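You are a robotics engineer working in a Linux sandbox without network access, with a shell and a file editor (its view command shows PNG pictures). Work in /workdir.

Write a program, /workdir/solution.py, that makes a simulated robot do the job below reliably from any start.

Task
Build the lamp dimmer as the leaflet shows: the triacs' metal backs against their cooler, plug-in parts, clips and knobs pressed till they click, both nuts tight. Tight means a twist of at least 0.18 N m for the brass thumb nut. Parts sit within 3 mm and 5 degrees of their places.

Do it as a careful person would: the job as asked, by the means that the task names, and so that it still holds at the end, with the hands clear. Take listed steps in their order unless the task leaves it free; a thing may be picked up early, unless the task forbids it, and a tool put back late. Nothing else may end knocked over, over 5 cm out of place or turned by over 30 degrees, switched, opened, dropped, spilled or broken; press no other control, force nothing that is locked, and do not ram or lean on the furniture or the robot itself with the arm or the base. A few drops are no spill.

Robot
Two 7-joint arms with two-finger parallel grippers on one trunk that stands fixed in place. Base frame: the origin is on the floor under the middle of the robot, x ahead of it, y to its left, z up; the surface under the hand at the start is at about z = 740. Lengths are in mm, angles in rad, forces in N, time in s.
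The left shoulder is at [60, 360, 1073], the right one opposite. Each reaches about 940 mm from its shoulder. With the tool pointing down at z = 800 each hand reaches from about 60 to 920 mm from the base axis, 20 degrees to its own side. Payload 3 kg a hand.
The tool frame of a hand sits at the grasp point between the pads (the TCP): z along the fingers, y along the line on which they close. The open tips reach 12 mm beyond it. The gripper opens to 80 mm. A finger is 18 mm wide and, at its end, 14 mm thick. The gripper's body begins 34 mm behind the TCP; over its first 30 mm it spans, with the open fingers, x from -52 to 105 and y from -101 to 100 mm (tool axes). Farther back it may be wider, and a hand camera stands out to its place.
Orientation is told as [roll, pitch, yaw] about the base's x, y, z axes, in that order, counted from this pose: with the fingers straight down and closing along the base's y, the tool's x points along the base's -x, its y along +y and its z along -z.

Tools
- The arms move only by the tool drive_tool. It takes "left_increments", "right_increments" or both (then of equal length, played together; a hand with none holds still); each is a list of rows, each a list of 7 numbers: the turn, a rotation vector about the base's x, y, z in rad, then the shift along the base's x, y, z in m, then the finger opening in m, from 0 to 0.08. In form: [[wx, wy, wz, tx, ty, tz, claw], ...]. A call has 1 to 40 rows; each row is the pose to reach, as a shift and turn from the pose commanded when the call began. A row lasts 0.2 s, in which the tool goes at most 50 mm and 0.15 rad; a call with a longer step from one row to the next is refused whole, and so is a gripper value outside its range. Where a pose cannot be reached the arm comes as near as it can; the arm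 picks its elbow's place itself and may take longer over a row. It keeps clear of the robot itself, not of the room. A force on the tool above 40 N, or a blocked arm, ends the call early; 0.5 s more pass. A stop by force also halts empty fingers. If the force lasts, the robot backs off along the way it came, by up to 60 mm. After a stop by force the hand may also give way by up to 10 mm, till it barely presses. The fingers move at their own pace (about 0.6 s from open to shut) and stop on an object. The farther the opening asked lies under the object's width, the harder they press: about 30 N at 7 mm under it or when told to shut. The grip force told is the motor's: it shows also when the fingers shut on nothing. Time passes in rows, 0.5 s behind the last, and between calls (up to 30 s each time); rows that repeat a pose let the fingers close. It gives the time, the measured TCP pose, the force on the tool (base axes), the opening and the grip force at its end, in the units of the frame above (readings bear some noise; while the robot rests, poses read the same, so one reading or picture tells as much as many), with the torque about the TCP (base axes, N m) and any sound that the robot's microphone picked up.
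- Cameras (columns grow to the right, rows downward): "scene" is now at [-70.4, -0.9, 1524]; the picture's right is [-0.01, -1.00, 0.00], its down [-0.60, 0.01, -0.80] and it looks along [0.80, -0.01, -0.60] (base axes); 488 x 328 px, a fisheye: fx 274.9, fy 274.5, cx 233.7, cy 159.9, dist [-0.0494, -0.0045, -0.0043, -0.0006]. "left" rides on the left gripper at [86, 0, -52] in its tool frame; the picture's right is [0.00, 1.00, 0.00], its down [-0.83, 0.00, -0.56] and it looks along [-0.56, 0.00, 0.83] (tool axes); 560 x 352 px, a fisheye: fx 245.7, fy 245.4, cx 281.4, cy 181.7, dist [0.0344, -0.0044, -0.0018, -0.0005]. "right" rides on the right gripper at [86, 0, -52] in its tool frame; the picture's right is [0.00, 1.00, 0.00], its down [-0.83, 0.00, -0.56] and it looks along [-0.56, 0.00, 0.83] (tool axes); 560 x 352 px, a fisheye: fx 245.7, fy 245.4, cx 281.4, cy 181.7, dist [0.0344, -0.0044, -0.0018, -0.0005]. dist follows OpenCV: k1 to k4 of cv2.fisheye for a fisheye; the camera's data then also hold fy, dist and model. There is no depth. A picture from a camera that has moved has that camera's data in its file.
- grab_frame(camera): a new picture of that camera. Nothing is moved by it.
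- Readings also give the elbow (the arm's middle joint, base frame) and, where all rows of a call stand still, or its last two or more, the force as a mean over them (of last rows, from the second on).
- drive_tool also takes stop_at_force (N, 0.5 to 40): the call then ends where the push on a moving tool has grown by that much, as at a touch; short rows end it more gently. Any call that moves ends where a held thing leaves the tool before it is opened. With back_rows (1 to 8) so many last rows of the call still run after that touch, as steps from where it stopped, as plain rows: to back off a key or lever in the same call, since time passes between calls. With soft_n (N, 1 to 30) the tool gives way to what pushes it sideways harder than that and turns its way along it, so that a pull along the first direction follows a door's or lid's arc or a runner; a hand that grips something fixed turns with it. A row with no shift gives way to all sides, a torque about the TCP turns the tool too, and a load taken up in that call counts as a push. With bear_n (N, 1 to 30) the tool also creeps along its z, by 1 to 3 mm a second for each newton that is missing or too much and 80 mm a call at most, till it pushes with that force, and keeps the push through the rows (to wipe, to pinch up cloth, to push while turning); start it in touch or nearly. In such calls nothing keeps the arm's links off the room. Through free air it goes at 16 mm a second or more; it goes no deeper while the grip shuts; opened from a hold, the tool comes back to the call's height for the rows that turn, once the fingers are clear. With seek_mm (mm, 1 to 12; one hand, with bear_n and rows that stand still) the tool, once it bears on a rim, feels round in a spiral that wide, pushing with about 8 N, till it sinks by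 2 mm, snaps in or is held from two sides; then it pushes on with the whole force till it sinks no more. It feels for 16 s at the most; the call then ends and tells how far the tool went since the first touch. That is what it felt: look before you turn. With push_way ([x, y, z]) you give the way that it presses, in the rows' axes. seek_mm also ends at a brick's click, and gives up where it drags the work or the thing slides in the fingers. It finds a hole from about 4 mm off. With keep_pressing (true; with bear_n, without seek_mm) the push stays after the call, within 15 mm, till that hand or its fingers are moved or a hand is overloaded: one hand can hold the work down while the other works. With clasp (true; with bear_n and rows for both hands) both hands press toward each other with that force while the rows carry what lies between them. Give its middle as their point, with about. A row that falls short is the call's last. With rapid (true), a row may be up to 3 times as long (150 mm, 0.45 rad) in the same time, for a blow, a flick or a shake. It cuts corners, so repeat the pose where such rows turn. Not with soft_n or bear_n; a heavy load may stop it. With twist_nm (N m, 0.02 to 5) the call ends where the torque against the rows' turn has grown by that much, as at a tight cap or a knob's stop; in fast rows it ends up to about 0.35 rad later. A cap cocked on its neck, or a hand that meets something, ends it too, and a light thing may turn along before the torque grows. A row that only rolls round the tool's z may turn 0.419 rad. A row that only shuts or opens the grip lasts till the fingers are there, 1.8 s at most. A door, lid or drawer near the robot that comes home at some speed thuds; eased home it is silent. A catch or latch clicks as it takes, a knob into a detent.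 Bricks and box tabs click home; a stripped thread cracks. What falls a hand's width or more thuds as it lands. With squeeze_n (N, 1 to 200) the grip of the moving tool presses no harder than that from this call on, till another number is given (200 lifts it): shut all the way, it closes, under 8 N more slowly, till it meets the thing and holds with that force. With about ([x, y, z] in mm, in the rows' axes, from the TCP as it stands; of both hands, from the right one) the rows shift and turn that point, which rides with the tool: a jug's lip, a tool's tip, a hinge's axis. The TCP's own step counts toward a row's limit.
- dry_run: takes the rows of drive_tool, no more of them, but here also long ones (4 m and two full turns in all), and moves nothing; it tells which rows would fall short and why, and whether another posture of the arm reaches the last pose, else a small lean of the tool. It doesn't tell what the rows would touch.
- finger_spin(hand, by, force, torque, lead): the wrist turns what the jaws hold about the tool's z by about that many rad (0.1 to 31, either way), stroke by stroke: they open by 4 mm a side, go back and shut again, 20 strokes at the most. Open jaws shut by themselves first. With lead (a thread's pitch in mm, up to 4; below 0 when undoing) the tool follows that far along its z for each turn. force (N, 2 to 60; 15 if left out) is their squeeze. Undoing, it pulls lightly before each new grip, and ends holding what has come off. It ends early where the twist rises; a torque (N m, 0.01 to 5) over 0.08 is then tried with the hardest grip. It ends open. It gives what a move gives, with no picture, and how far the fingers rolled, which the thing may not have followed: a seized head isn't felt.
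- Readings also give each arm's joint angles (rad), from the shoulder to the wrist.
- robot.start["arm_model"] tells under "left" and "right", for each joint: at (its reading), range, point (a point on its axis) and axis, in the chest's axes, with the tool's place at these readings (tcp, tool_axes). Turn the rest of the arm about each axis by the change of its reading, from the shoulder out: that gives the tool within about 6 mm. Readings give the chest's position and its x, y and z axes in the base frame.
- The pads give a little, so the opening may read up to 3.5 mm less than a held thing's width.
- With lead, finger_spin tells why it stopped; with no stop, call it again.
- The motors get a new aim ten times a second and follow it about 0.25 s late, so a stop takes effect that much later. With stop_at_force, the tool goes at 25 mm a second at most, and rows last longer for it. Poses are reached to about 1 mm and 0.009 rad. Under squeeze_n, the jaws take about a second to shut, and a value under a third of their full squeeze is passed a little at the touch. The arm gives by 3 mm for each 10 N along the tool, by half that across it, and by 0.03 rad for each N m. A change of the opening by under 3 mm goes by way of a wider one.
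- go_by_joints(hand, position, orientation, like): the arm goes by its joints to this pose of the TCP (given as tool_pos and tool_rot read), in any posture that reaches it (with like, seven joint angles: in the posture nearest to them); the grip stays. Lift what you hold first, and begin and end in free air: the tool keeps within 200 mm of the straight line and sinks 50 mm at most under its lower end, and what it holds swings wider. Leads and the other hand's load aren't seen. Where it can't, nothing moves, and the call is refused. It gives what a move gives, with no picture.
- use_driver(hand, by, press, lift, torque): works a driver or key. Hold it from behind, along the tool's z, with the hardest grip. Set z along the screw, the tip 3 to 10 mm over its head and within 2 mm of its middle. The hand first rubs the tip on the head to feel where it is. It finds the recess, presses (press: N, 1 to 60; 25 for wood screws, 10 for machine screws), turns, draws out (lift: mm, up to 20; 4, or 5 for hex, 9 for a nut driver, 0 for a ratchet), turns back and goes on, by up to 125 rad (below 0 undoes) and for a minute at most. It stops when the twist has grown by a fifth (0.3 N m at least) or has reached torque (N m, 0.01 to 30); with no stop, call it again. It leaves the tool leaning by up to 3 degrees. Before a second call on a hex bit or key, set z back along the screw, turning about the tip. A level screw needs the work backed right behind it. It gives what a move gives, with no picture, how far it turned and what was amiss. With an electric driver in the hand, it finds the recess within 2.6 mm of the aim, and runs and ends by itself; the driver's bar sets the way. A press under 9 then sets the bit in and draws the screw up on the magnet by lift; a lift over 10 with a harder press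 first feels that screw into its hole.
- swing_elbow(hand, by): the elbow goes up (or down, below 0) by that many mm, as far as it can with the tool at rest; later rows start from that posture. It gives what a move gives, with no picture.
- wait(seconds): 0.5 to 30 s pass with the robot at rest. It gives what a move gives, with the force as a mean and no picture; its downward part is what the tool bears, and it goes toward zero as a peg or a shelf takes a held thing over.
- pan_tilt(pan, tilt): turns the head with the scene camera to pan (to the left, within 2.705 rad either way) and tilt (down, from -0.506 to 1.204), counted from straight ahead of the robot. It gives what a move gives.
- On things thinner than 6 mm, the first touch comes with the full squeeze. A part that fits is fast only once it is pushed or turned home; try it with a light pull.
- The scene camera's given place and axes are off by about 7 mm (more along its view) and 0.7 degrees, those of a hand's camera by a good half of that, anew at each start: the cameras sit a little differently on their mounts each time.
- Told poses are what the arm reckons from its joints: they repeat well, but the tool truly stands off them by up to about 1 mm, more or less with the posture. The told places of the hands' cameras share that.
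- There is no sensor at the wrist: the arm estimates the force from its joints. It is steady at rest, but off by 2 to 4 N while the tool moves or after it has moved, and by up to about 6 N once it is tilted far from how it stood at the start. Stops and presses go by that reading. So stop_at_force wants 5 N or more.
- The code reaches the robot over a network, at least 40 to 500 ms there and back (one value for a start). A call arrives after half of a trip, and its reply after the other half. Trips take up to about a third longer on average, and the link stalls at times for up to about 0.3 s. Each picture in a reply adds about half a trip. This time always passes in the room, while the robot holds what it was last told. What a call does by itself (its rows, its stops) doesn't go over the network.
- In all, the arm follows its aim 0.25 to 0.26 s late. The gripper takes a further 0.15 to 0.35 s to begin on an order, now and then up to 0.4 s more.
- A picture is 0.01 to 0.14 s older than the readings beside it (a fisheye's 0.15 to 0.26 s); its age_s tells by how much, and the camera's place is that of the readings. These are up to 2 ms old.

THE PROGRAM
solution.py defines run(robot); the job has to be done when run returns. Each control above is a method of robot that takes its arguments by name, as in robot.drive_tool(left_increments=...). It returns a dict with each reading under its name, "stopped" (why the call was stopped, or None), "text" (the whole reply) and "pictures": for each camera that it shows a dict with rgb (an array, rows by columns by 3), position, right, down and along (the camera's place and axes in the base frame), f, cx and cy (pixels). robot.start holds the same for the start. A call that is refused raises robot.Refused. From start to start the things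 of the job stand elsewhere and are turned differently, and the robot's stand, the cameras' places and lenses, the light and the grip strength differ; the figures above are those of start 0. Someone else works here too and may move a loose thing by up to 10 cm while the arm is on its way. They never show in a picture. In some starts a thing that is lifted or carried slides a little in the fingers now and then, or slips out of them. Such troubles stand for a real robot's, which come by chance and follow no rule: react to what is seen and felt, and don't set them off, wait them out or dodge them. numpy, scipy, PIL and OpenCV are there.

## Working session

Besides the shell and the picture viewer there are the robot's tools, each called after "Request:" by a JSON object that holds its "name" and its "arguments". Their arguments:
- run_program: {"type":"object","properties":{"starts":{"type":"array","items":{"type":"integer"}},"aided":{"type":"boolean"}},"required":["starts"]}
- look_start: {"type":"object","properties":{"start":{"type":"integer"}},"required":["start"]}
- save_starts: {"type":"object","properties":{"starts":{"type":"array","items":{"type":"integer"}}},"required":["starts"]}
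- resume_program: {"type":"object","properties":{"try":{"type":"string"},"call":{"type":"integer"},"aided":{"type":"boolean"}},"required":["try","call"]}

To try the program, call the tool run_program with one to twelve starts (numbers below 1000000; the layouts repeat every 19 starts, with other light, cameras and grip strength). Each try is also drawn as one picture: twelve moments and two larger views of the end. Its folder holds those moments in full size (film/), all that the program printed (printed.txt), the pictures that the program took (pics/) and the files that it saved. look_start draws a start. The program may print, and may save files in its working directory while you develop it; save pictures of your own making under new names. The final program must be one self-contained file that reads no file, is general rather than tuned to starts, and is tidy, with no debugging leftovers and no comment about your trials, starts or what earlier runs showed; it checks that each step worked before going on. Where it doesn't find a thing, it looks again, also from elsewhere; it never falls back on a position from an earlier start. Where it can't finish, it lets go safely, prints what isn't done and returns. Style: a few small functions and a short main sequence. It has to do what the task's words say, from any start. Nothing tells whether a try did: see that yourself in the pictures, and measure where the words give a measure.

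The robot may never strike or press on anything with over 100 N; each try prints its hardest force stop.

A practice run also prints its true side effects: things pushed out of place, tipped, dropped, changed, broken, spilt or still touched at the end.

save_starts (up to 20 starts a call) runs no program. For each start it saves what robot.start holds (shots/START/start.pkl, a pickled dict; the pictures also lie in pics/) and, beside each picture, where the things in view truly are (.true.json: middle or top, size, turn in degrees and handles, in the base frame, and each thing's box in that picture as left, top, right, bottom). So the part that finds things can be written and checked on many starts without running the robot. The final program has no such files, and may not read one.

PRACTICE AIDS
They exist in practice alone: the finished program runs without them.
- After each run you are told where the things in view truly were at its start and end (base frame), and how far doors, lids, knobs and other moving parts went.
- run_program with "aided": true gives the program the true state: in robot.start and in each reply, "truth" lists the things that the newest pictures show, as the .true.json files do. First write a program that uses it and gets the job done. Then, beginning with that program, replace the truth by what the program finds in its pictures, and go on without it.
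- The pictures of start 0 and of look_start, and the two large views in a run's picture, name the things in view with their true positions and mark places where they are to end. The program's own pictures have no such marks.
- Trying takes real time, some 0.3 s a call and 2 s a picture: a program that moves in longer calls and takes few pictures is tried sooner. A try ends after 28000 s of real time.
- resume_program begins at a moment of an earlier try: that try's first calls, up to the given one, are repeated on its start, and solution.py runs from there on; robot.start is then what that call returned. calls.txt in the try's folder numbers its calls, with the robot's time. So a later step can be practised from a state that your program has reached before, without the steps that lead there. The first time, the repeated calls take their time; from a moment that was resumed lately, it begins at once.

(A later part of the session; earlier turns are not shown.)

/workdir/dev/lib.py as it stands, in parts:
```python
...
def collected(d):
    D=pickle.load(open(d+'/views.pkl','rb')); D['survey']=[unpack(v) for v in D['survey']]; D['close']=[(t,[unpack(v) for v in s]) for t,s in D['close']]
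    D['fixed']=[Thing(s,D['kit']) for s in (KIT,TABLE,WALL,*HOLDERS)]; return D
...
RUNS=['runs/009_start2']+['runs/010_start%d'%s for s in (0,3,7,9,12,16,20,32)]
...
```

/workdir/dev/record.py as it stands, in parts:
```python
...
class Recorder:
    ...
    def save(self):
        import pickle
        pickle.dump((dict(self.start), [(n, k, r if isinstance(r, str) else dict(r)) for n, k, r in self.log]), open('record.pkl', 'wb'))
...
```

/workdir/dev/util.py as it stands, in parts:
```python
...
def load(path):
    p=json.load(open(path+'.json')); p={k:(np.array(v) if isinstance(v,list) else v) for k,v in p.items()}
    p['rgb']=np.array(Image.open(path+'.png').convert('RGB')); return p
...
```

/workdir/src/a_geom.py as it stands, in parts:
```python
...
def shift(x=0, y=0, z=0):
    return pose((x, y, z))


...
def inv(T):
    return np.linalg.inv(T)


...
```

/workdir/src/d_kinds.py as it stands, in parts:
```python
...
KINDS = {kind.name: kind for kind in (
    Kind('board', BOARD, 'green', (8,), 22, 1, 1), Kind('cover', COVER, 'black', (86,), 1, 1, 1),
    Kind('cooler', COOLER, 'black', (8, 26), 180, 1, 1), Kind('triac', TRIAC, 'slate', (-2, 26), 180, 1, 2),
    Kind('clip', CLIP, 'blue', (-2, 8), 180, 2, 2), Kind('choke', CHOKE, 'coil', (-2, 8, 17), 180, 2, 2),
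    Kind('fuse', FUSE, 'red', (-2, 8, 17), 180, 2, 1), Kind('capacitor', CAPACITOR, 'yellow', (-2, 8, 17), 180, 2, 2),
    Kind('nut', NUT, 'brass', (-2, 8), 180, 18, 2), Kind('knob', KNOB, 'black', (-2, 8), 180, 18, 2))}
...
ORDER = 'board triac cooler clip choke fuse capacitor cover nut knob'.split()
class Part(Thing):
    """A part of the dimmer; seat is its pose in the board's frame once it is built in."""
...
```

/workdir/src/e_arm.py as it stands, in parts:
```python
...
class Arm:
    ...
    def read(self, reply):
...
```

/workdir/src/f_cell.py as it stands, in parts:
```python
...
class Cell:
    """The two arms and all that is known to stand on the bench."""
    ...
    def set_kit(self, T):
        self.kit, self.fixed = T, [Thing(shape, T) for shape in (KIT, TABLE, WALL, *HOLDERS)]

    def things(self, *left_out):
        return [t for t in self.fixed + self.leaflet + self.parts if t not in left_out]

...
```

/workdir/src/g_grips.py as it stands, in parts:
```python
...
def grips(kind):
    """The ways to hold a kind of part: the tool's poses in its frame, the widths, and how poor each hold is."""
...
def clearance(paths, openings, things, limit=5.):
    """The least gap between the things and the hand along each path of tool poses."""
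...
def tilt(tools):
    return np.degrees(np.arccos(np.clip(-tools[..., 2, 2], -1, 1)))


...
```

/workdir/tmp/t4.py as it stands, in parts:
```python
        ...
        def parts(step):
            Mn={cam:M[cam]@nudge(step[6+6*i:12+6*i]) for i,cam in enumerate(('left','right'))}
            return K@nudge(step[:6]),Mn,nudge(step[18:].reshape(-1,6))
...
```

View /workdir/runs/011_start3/film.png

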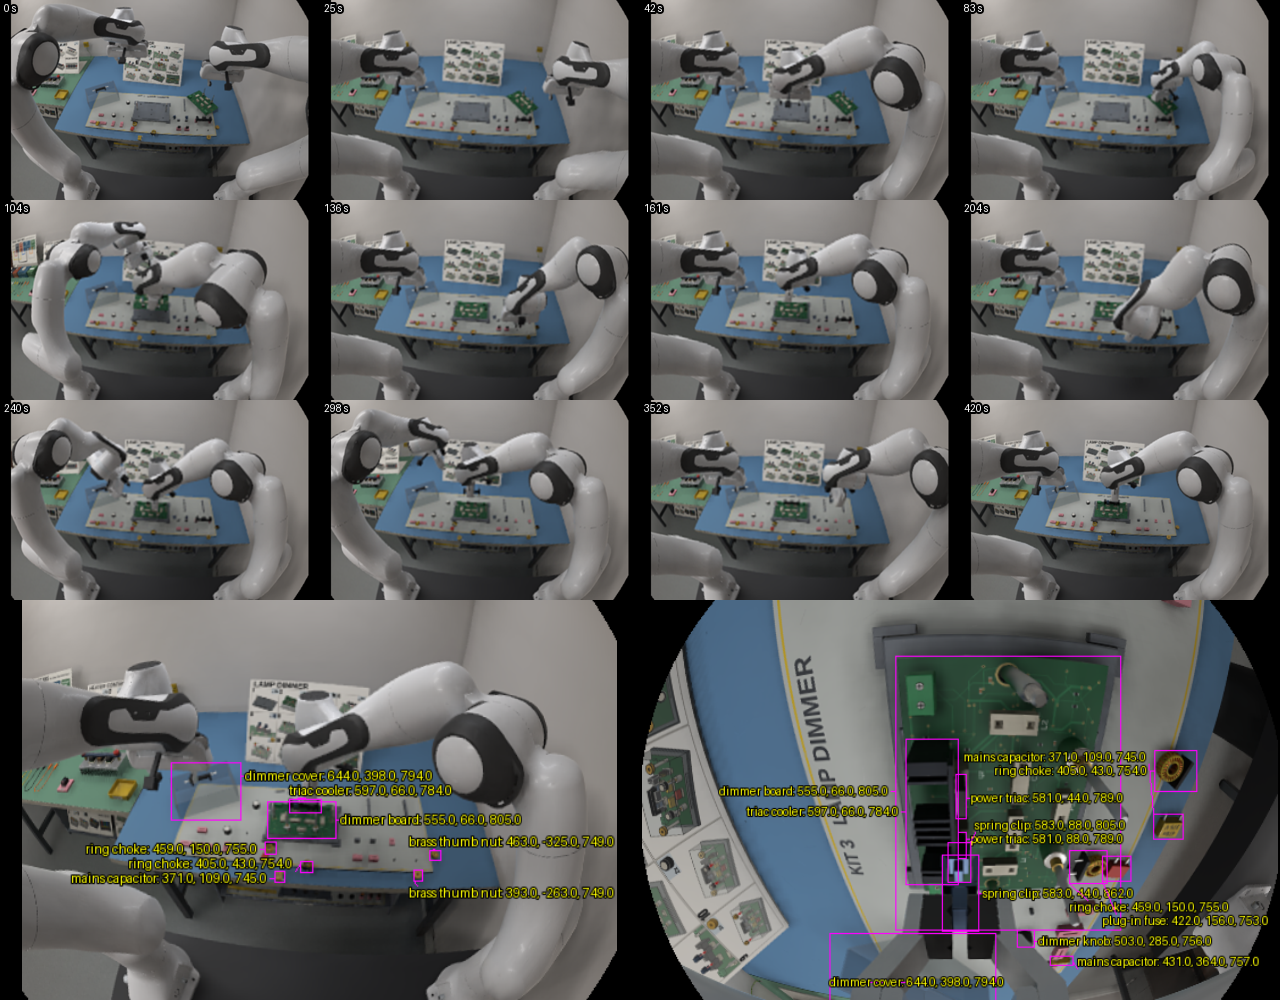

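```bash
cd /workdir && cat > dev/ovs.py <<'E'
import sys,glob
from PIL import Image
d=sys.argv[1]; a,b=int(sys.argv[2]),int(sys.argv[3])
fs=[f for f in sorted(glob.glob(d+'/ov/*.png')) if a<=int(f.split('/')[-1][:3])<=b]
W=1800; x=y=0; out=Image.new('RGB',(W,6000)); h=0
for f in fs:
    im=Image.open(f)
    if x+im.width>W: x=0; y+=h+4
    out.paste(im,(x,y)); x+=im.width; h=im.height
out.crop((0,0,W,y+h)).save('/tmp/o.png')
E
python3 dev/ovs.py runs/011_start3 7 22
python3 - <<'E'
import pickle
s,L=pickle.load(open('/workdir/runs/011_start3/record.pkl','rb'))
for i in (63,110,112,156,200,247):
    n,k,r=L[i]; print(i,n,{a:b for a,b in k.items() if 'incr' not in a}); print(r['text']); print([x for x in r])
E
```

```text
63 drive_tool {'stop_at_force': 6}
time: 114.4
left_tool_pos: [718.3, 116.7, 953.3]
left_tool_rot: [-0.005, -0.611, -2.089]
left_ft_force: [0.4, 0.8, 0.4]
left_wrist_torque: [-0.22, -0.15, -0.13]
left_width: 80.1
left_grip_force: 0.2
left_joint angles: [0.159, 0.719, 0.07, 1.346, 0.55, 1.326, -2.079]
left_elbow: [326.0, 312.0, 1256.1]
right_tool_pos: [543.7, 64.7, 784.5]
right_tool_rot: [0.003, 0.173, -1.571]
right_ft_force: [1.9, 0.1, 1.4]
right_wrist_torque: [0.04, 0.21, 0.08]
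right_width: 9.9
right_grip_force: 30.4
right_joint angles: [1.105, 0.745, -0.401, 1.866, 0.764, 0.571, 1.74]
right_elbow: [209.9, -132.9, 1253.9]
right joints allow a turn about the tool's z of: [0.524, -6.283]
chest position: [0.1, -0.0, 1073.0]
chest axes: [[1.0, 0.0, 0.0], [0.0, 1.0, 0.0], [0.0, 0.0, 1.0]]
head pan, tilt: [0.08, 0.791]
stopped in row 26 (right hand): the force on the tool changed by as much as was asked; the commanded pose now lies on the row's line, as far along as the tool got
['stopped', 'text', 'time', 'left_tool_pos', 'left_tool_rot', 'left_ft_force', 'left_wrist_torque', 'left_width', 'left_grip_force', 'left_joint angles', 'left_elbow', 'right_tool_pos', 'right_tool_rot', 'right_ft_force', 'right_wrist_torque', 'right_width', 'right_grip_force', 'right_joint angles', 'right_elbow', "right joints allow a turn about the tool's z of", 'chest position', 'chest axes', 'head pan, tilt', 'stopped in row 26 (right hand)', 'truth', 'pictures']
110 drive_tool {'stop_at_force': 6}
time: 185.1
left_tool_pos: [633.3, 233.4, 930.6]
left_tool_rot: [-0.002, -0.262, -1.047]
left_ft_force: [0.5, 0.7, 2.0]
left_wrist_torque: [-0.08, -0.09, -0.16]
left_width: 80.1
left_grip_force: 0.0
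left_joint angles: [0.136, 0.244, 0.059, 2.19, 0.351, 0.562, -1.14]
left_elbow: [214.0, 334.0, 1359.8]
right_tool_pos: [580.8, 88.5, 807.1]
right_tool_rot: [0.012, -0.024, 1.55]
right_ft_force: [-0.2, -0.8, 0.0]
right_wrist_torque: [0.01, 0.08, -0.01]
right_width: 4.1
right_grip_force: 33.5
right_joint angles: [0.721, 0.77, -0.017, 1.637, 0.056, 0.73, -0.883]
right_elbow: [270.0, -177.0, 1243.1]
right joints allow a turn about the tool's z of: [3.316, -3.142]
chest position: [0.1, -0.0, 1073.0]
chest axes: [[1.0, 0.0, 0.0], [0.0, 1.0, 0.0], [0.0, 0.0, 1.0]]
head pan, tilt: [0.08, 0.791]
stopped in row 7 (right hand): the force on the tool changed by as much as was asked; the commanded pose now lies on the row's line, as far along as the tool got
['stopped', 'text', 'time', 'left_tool_pos', 'left_tool_rot', 'left_ft_force', 'left_wrist_torque', 'left_width', 'left_grip_force', 'left_joint angles', 'left_elbow', 'right_tool_pos', 'right_tool_rot', 'right_ft_force', 'right_wrist_torque', 'right_width', 'right_grip_force', 'right_joint angles', 'right_elbow', "right joints allow a turn about the tool's z of", 'chest position', 'chest axes', 'head pan, tilt', 'stopped in row 7 (right hand)', 'truth', 'pictures']
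112 drive_tool {'stop_at_force': 20}
time: 188.7
left_tool_pos: [633.0, 233.3, 931.0]
left_tool_rot: [-0.002, -0.262, -1.047]
left_ft_force: [1.3, 2.3, 0.8]
left_mean force: [1.09, 2.32, 0.69]
left_wrist_torque: [-0.26, 0.02, -0.25]
left_width: 80.1
left_grip_force: 0.1
left_joint angles: [0.136, 0.244, 0.059, 2.19, 0.351, 0.562, -1.14]
left_elbow: [214.0, 334.0, 1359.8]
right_tool_pos: [581.2, 88.4, 806.3]
right_tool_rot: [0.014, -0.031, 1.548]
right_ft_force: [-2.7, -5.2, 17.5]
right_mean force: [-3.03, -5.41, 17.07]
right_wrist_torque: [0.01, 0.97, 0.28]
right_width: 4.1
right_grip_force: 33.7
right_joint angles: [0.712, 0.771, -0.009, 1.635, 0.059, 0.726, -0.885]
right_elbow: [272.1, -178.0, 1242.0]
right joints allow a turn about the tool's z of: [3.316, -3.316]
chest position: [-0.3, -0.2, 1073.0]
chest axes: [[1.0, 0.0, 0.0005], [0.0, 1.0, 0.0002], [-0.0005, -0.0002, 1.0]]
head pan, tilt: [0.08, 0.791]
['stopped', 'text', 'time', 'left_tool_pos', 'left_tool_rot', 'left_ft_force', 'left_mean force', 'left_wrist_torque', 'left_width', 'left_grip_force', 'left_joint angles', 'left_elbow', 'right_tool_pos', 'right_tool_rot', 'right_ft_force', 'right_mean force', 'right_wrist_torque', 'right_width', 'right_grip_force', 'right_joint angles', 'right_elbow', "right joints allow a turn about the tool's z of", 'chest position', 'chest axes', 'head pan, tilt', 'truth', 'pictures']
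156 drive_tool {'stop_at_force': 12}
time: 251.4
left_tool_pos: [578.0, 204.8, 897.9]
left_tool_rot: [0.0, -0.611, -1.567]
left_ft_force: [1.9, 2.1, -1.5]
left_mean force: [2.37, 2.26, -1.3]
left_wrist_torque: [-0.33, -0.06, -0.43]
left_width: 80.1
left_grip_force: 0.1
left_joint angles: [0.115, 0.255, 0.056, 2.264, 0.941, 0.754, -2.147]
left_elbow: [218.0, 336.8, 1358.1]
right_tool_pos: [581.3, 45.6, 800.6]
right_tool_rot: [0.014, 0.056, 1.574]
right_ft_force: [0.1, -4.5, 7.8]
right_mean force: [-0.01, -3.26, 7.94]
right_wrist_torque: [-0.01, 0.23, 0.1]
right_width: 4.2
right_grip_force: 29.9
right_joint angles: [0.597, 0.735, 0.079, 1.712, -0.129, 0.747, -0.822]
right_elbow: [281.9, -200.9, 1252.1]
right joints allow a turn about the tool's z of: [3.491, -3.142]
chest position: [-0.0, -0.1, 1073.0]
chest axes: [[1.0, 0.0, 0.0001], [0.0, 1.0, 0.0001], [-0.0001, -0.0001, 1.0]]
head pan, tilt: [0.08, 0.791]
heard: snap
['stopped', 'text', 'time', 'left_tool_pos', 'left_tool_rot', 'left_ft_force', 'left_mean force', 'left_wrist_torque', 'left_width', 'left_grip_force', 'left_joint angles', 'left_elbow', 'right_tool_pos', 'right_tool_rot', 'right_ft_force', 'right_mean force', 'right_wrist_torque', 'right_width', 'right_grip_force', 'right_joint angles', 'right_elbow', "right joints allow a turn about the tool's z of", 'chest position', 'chest axes', 'head pan, tilt', 'heard', 'truth', 'pictures']
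200 drive_tool {'stop_at_force': 12}
time: 317.5
left_tool_pos: [648.6, 245.2, 1022.2]
left_tool_rot: [0.0, -0.263, -1.047]
left_ft_force: [1.7, 1.1, 1.0]
left_mean force: [1.68, 1.23, 1.08]
left_wrist_torque: [-0.14, 0.06, -0.21]
left_width: 80.1
left_grip_force: 0.1
left_joint angles: [0.136, 0.131, 0.017, 2.082, 0.29, 0.78, -1.086]
left_elbow: [181.9, 342.0, 1375.0]
right_tool_pos: [596.9, 67.8, 797.7]
right_tool_rot: [0.003, 0.023, 1.576]
right_ft_force: [0.8, -2.5, 7.1]
right_mean force: [0.7, -2.21, 7.06]
right_wrist_torque: [0.32, 0.0, -0.02]
right_width: 24.1
right_grip_force: 29.7
right_joint angles: [0.635, 0.796, 0.045, 1.611, -0.072, 0.754, -0.855]
right_elbow: [286.0, -189.0, 1234.9]
right joints allow a turn about the tool's z of: [3.316, -3.142]
chest position: [-0.0, -0.0, 1073.0]
chest axes: [[1.0, 0.0, 0.0001], [0.0, 1.0, 0.0], [-0.0001, 0.0, 1.0]]
head pan, tilt: [0.08, 0.791]
['stopped', 'text', 'time', 'left_tool_pos', 'left_tool_rot', 'left_ft_force', 'left_mean force', 'left_wrist_torque', 'left_width', 'left_grip_force', 'left_joint angles', 'left_elbow', 'right_tool_pos', 'right_tool_rot', 'right_ft_force', 'right_mean force', 'right_wrist_torque', 'right_width', 'right_grip_force', 'right_joint angles', 'right_elbow', "right joints allow a turn about the tool's z of", 'chest position', 'chest axes', 'head pan, tilt', 'truth', 'pictures']
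247 drive_tool {'stop_at_force': 12}
time: 382.1
left_tool_pos: [521.4, 186.7, 898.2]
left_tool_rot: [0.003, -0.611, -1.049]
left_ft_force: [0.4, 2.7, 1.5]
left_mean force: [0.45, 2.84, 1.38]
left_wrist_torque: [-0.28, -0.06, -0.47]
left_width: 80.1
left_grip_force: 0.1
left_joint angles: [0.311, 0.094, 0.066, 2.515, 1.487, 0.358, -2.061]
left_elbow: [164.1, 321.0, 1380.1]
right_tool_pos: [582.4, 86.9, 825.3]
right_tool_rot: [-0.033, -0.164, 1.583]
right_ft_force: [1.5, -0.9, 8.7]
right_mean force: [1.51, -0.75, 8.35]
right_wrist_torque: [-0.09, 0.3, -0.09]
right_width: 4.9
right_grip_force: 30.5
right_joint angles: [0.635, 0.698, 0.066, 1.756, 0.122, 0.564, -0.997]
right_elbow: [271.1, -197.9, 1262.0]
right joints allow a turn about the tool's z of: [3.491, -3.142]
chest position: [-0.1, -0.0, 1073.0]
chest axes: [[1.0, 0.0, 0.0002], [0.0, 1.0, 0.0], [-0.0002, 0.0, 1.0]]
head pan, tilt: [0.08, 0.791]
heard: snap, snap
['stopped', 'text', 'time', 'left_tool_pos', 'left_tool_rot', 'left_ft_force', 'left_mean force', 'left_wrist_torque', 'left_width', 'left_grip_force', 'left_joint angles', 'left_elbow', 'right_tool_pos', 'right_tool_rot', 'right_ft_force', 'right_mean force', 'right_wrist_torque', 'right_width', 'right_grip_force', 'right_joint angles', 'right_elbow', "right joints allow a turn about the tool's z of", 'chest position', 'chest axes', 'head pan, tilt', 'heard', 'truth', 'pictures']
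```

View /tmp/o.png

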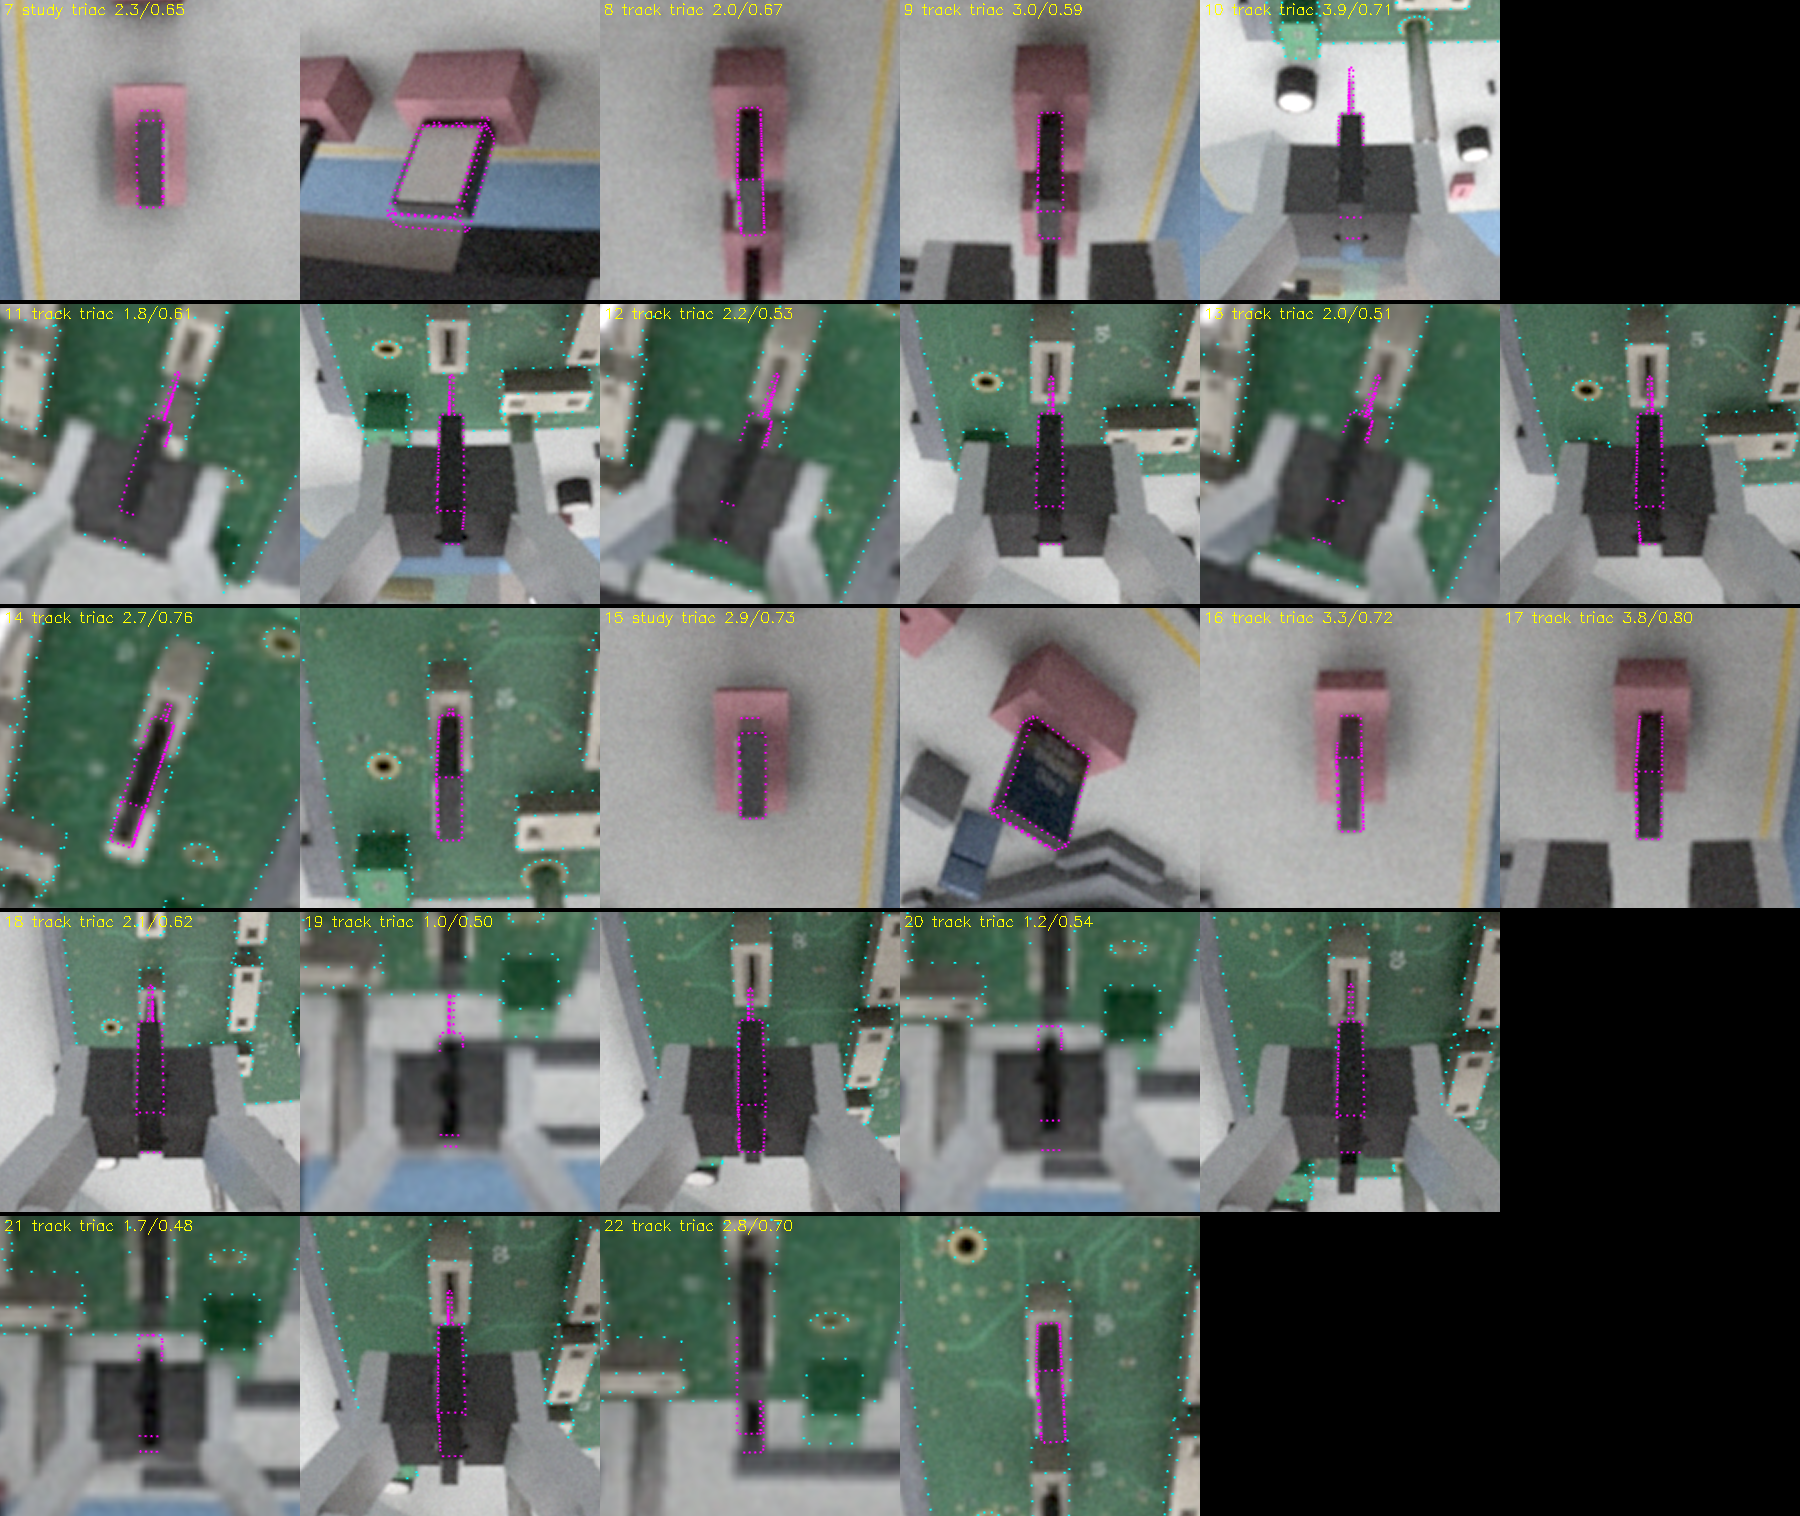

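```bash
cd /workdir && python3 dev/ovs.py runs/011_start3 23 41; export OMP_NUM_THREADS=1 OPENBLAS_NUM_THREADS=1; python3 - <<'E'
import json,glob
for n in range(19):
    T={}
    for f in glob.glob('/workdir/shots/%d/**/*.true.json'%n,recursive=True):
        d=json.load(open(f)); d=d if isinstance(d,list) else d.get('things',d)
        for t in d: T[(t['name'],tuple(round(x) for x in t.get('centre',t.get('middle',[0,0,0]))))]=t
    if n==0: print(list(T.values())[0])
    print(n,len(T),end='; ')
E
```

```text
{'name': 'dimmer board', 'centre': [826.0, -248.0, 795.0], 'size': [190.0, 120.0, 75.0], 'yaw': -62.0, 'tilt': 0, 'foot_top_z': [758.0, 833.0], 'box': [44, 146, 119, 223]}
0 16; 1 16; 2 16; 3 16; 4 16; 5 16; 6 16; 7 16; 8 16; 9 16; 10 16; 11 16; 12 16; 13 16; 14 16; 15 16; 16 16; 17 16; 18 16; 
```

View /tmp/o.png

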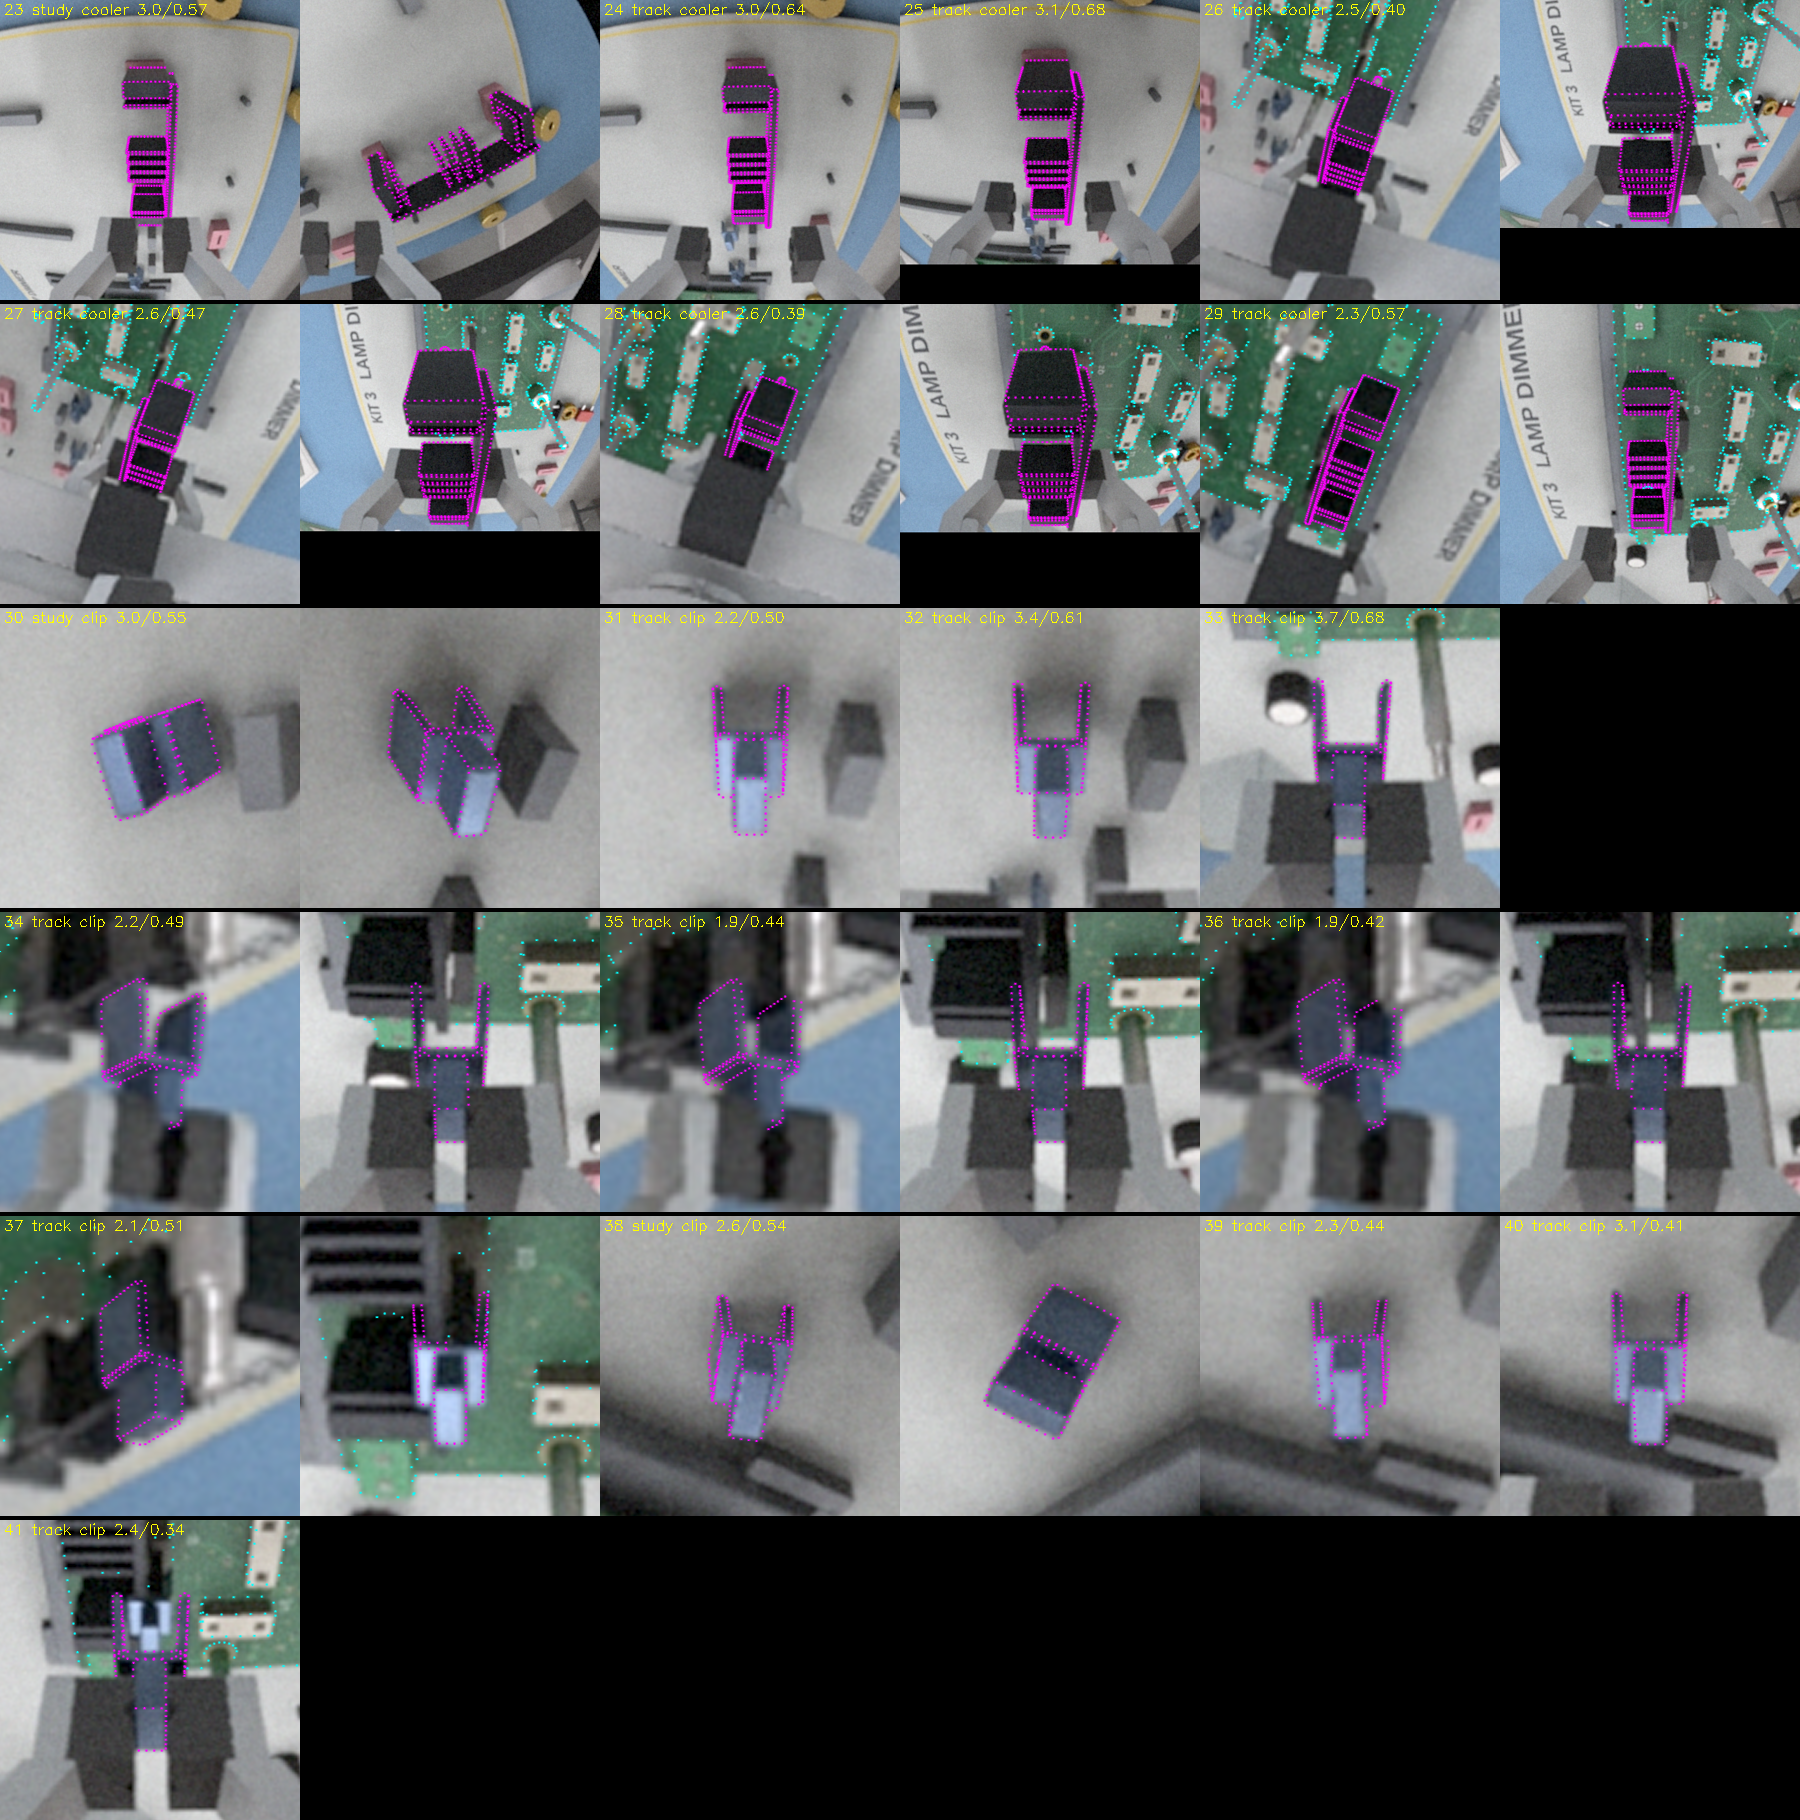

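```bash
cd /workdir && export OMP_NUM_THREADS=1 OPENBLAS_NUM_THREADS=1; cat > dev/evalseat.py <<'E'
exec(open('/workdir/dev/lib.py').read())
class R: pass
r=RUNS[2]; D=collected(r); rob=R(); rob.start=pickle.load(open(r+'/record.pkl','rb'))[0]; cell=Cell(rob); cell.set_kit(D['kit'])
for n in ORDER:
    for s in KINDS[n].seats:
        p=Part(KINDS[n],cell.kit@shift(z=21.6)@shift(*s)); G,w,c=grips(p.kind)
        if n in sys.argv[1:] and s[0]>=0:
            tools=(p.T@p.kind.same[:2,None]@G).reshape(-1,4,4); w=np.tile(w,len(tools)//len(w)); c=np.tile(c,len(tools)//len(c))
            k=np.flatnonzero(tilt(tools)<=50); tools,w,c=tools[k],w[k],c[k]
            paths=np.concatenate([tools[:,None]@[shift(z=-b) for b in (0,8,15,25,35,60)],[shift(z=u) for u in (8,15,25,40)]@tools[:,None]],1)
            gap=clearance(paths,w+4,cell.things(),6); up=clearance(shift(z=5)@paths,w+4,cell.things(),6)
            print(n,len(G),len(k),(gap>.7).sum(),(gap>2.5).sum(),(up>2.5).sum())
            seen=set()
            for i in np.argsort(c+4/np.maximum(up,.1)):
                L=inv(p.T)@tools[i]; key=(w[i],*L[:3,2].round(1))
                if up[i]>1.5 and key not in seen:
                    seen.add(key); print('   w%d cost %.1f gap %.1f up %.1f z%s x%s at %s'%(w[i],c[i],gap[i],up[i],L[:3,2],L[:3,0].round(1),L[:3,3].round()))
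        cell.parts.append(p)
E
python3 dev/evalseat.py choke fuse capacitor triac
```

```text
triac 3018 706 277 227 356
   w5 cost 1.1 gap 4.5 up 6.0 z[ 0.34 -0.   -0.94] x[0.9 0.  0.3] at [-3. -0. 18.]
   w5 cost 1.2 gap 4.1 up 6.0 z[ 0.5   0.   -0.87] x[-0.9  0.  -0.5] at [-4.  0. 18.]
   w16 cost 1.1 gap 0.5 up 5.3 z[ 0.   -0.77 -0.64] x[ 0.  -0.6  0.8] at [ 0.  3. 13.]
   w5 cost 1.1 gap 4.4 up 4.4 z[ 0.17 -0.   -0.98] x[-1.   0.  -0.2] at [-1.  0. 18.]
   w16 cost 1.3 gap 1.4 up 6.0 z[ 0.   -0.64 -0.77] x[ 0.  -0.8  0.6] at [ 0.  3. 14.]
   w16 cost 1.5 gap 2.2 up 6.0 z[ 0.   -0.5  -0.87] x[-0.   0.9 -0.5] at [ 0.  3. 15.]
   w16 cost 1.6 gap 3.7 up 6.0 z[ 0.   -0.17 -0.98] x[ 0.  -1.   0.2] at [ 0.  1. 17.]
   w16 cost 1.6 gap 2.8 up 6.0 z[ 0.   -0.34 -0.94] x[ 0.  -0.9  0.3] at [ 0.  2. 16.]
   w16 cost 1.6 gap 4.5 up 5.7 z[ 0. -0. -1.] x[ 0. -1.  0.] at [ 0. -0. 17.]
   w5 cost 1.8 gap 0.6 up 5.6 z[ 0.  0. -1.] x[-1.  0. -0.] at [ 0. -0. 26.]
   w5 cost 1.9 gap -1.1 up 3.8 z[-0.17  0.   -0.98] x[ 1.   0.  -0.2] at [ 3.  0. 27.]
   w5 cost 2.4 gap 2.3 up 6.0 z[ 0.64 -0.   -0.77] x[0.8 0.  0.6] at [ 5.  0. 23.]
   w16 cost 2.3 gap -0.8 up 3.6 z[-0.    0.17 -0.98] x[ 0.  -1.  -0.2] at [ 0. -2. 21.]
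   w5 cost 2.2 gap -1.6 up 3.1 z[-0.34  0.   -0.94] x[ 0.9  0.  -0.3] at [ 6.  0. 27.]
   w5 cost 2.3 gap -0.9 up 2.9 z[-0.64 -0.   -0.77] x[-0.8  0.   0.6] at [ 7.  0. 25.]
   w5 cost 2.6 gap -0.9 up 3.4 z[-0.5   0.   -0.87] x[ 0.9  0.  -0.5] at [ 9.  0. 26.]
   w16 cost 3.0 gap -1.5 up 2.9 z[-0.    0.34 -0.94] x[ 0.  -0.9 -0.3] at [ 0. -1. 24.]
   w16 cost 3.6 gap -1.7 up 2.7 z[-0.    0.5  -0.87] x[ 0.  -0.9 -0.5] at [ 0. -4. 25.]
choke 1519 1530 73 17 66
   w25 cost 1.9 gap -0.0 up 4.1 z[-0.17  0.25 -0.95] x[-1.  -0.   0.2] at [ 2. -2. 24.]
   w25 cost 2.1 gap 1.2 up 4.2 z[ 0.17 -0.25 -0.95] x[-1.  -0.  -0.2] at [ 3.  2. 23.]
   w25 cost 2.4 gap 2.4 up 5.6 z[ 0.   -0.26 -0.97] x[-1. -0. -0.] at [ 4.  2. 24.]
   w25 cost 2.5 gap 4.5 up 5.0 z[-0.17  0.49 -0.85] x[-1.  -0.1  0.2] at [ 2. -5. 25.]
   w25 cost 2.5 gap 2.0 up 4.9 z[-0.17 -0.49 -0.85] x[-1.   0.1  0.2] at [ 2.  5. 25.]
   w25 cost 2.5 gap 0.1 up 4.6 z[-0.17  0.   -0.98] x[ 1.  -0.  -0.2] at [ 2.  0. 27.]
   w25 cost 2.5 gap 1.2 up 4.4 z[-0.34  0.47 -0.81] x[-0.9 -0.2  0.3] at [-1. -5. 25.]
   w25 cost 2.5 gap -0.0 up 4.0 z[-0.17 -0.25 -0.95] x[ 1.  -0.  -0.2] at [ 2.  3. 26.]
   w25 cost 2.9 gap 5.1 up 5.8 z[-0.   -0.5  -0.87] x[ 1. -0. -0.] at [ 4.  5. 25.]
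   w25 cost 2.4 gap 0.4 up 2.4 z[ 0.17 -0.49 -0.85] x[-1.  -0.1 -0.2] at [ 2.  5. 24.]
   w25 cost 3.2 gap -1.0 up 3.3 z[-0.34  0.24 -0.91] x[-0.9 -0.1  0.3] at [ 0. -3. 28.]
   w11 cost 2.1 gap 0.0 up 1.7 z[-0.    0.17 -0.98] x[-0.   1.   0.2] at [  0. -10.  26.]
   w25 cost 2.8 gap -0.7 up 2.5 z[-0.34 -0.47 -0.81] x[-0.9  0.2  0.3] at [ 4.  5. 25.]
   w25 cost 3.2 gap -2.3 up 1.7 z[-0.34  0.   -0.94] x[-0.9  0.   0.3] at [ 0.  0. 28.]
   w11 cost 4.8 gap 1.7 up 1.7 z[ 0.   -0.34 -0.94] x[ 0.  -0.9  0.3] at [-0. 17. 29.]
fuse 1944 1018 162 110 166
   w10 cost 1.0 gap 1.5 up 6.0 z[-0.17  0.   -0.98] x[ 1.  -0.  -0.2] at [ 1.  0. 15.]
   w10 cost 1.0 gap 1.5 up 6.0 z[ 0.17 -0.   -0.98] x[-1.   0.  -0.2] at [-1.  0. 15.]
   w10 cost 1.5 gap -0.3 up 4.7 z[-0.  0. -1.] x[ 1. -0. -0.] at [ 0.  0. 21.]
   w24 cost 1.1 gap 1.9 up 3.1 z[-0.    0.64 -0.77] x[-0.   0.8  0.6] at [ 0. -4. 13.]
   w10 cost 1.6 gap 1.9 up 4.4 z[-0.34  0.   -0.94] x[ 0.9 -0.  -0.3] at [-6. -0. 16.]
   w10 cost 1.6 gap 1.9 up 4.4 z[ 0.34 -0.   -0.94] x[-0.9  0.  -0.3] at [ 6.  0. 16.]
   w24 cost 1.5 gap 1.9 up 3.1 z[-0.    0.5  -0.87] x[-0.   0.9  0.5] at [ 0. -6. 12.]
   w24 cost 4.3 gap 1.3 up 2.8 z[-0.    0.34 -0.94] x[ 0.  -0.9 -0.3] at [-0. -9. 23.]
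capacitor 2202 1030 101 76 103
   w10 cost 1.0 gap 2.5 up 5.3 z[ 0.17 -0.   -0.98] x[ 1.  -0.   0.2] at [-1.  0. 16.]
   w10 cost 1.2 gap 3.1 up 6.0 z[ 0.34 -0.   -0.94] x[ 0.9 -0.   0.3] at [-3.  0. 17.]
   w10 cost 1.3 gap 3.6 up 6.0 z[ 0.5  -0.   -0.87] x[ 0.9 -0.   0.5] at [-1.  0. 19.]
   w10 cost 1.5 gap 2.3 up 4.4 z[ 0.  0. -1.] x[-1.  0. -0.] at [-8.  0. 15.]
   w10 cost 3.0 gap -1.9 up 1.9 z[ 0.64 -0.   -0.77] x[ 0.8 -0.   0.6] at [ 2.  0. 26.]
```

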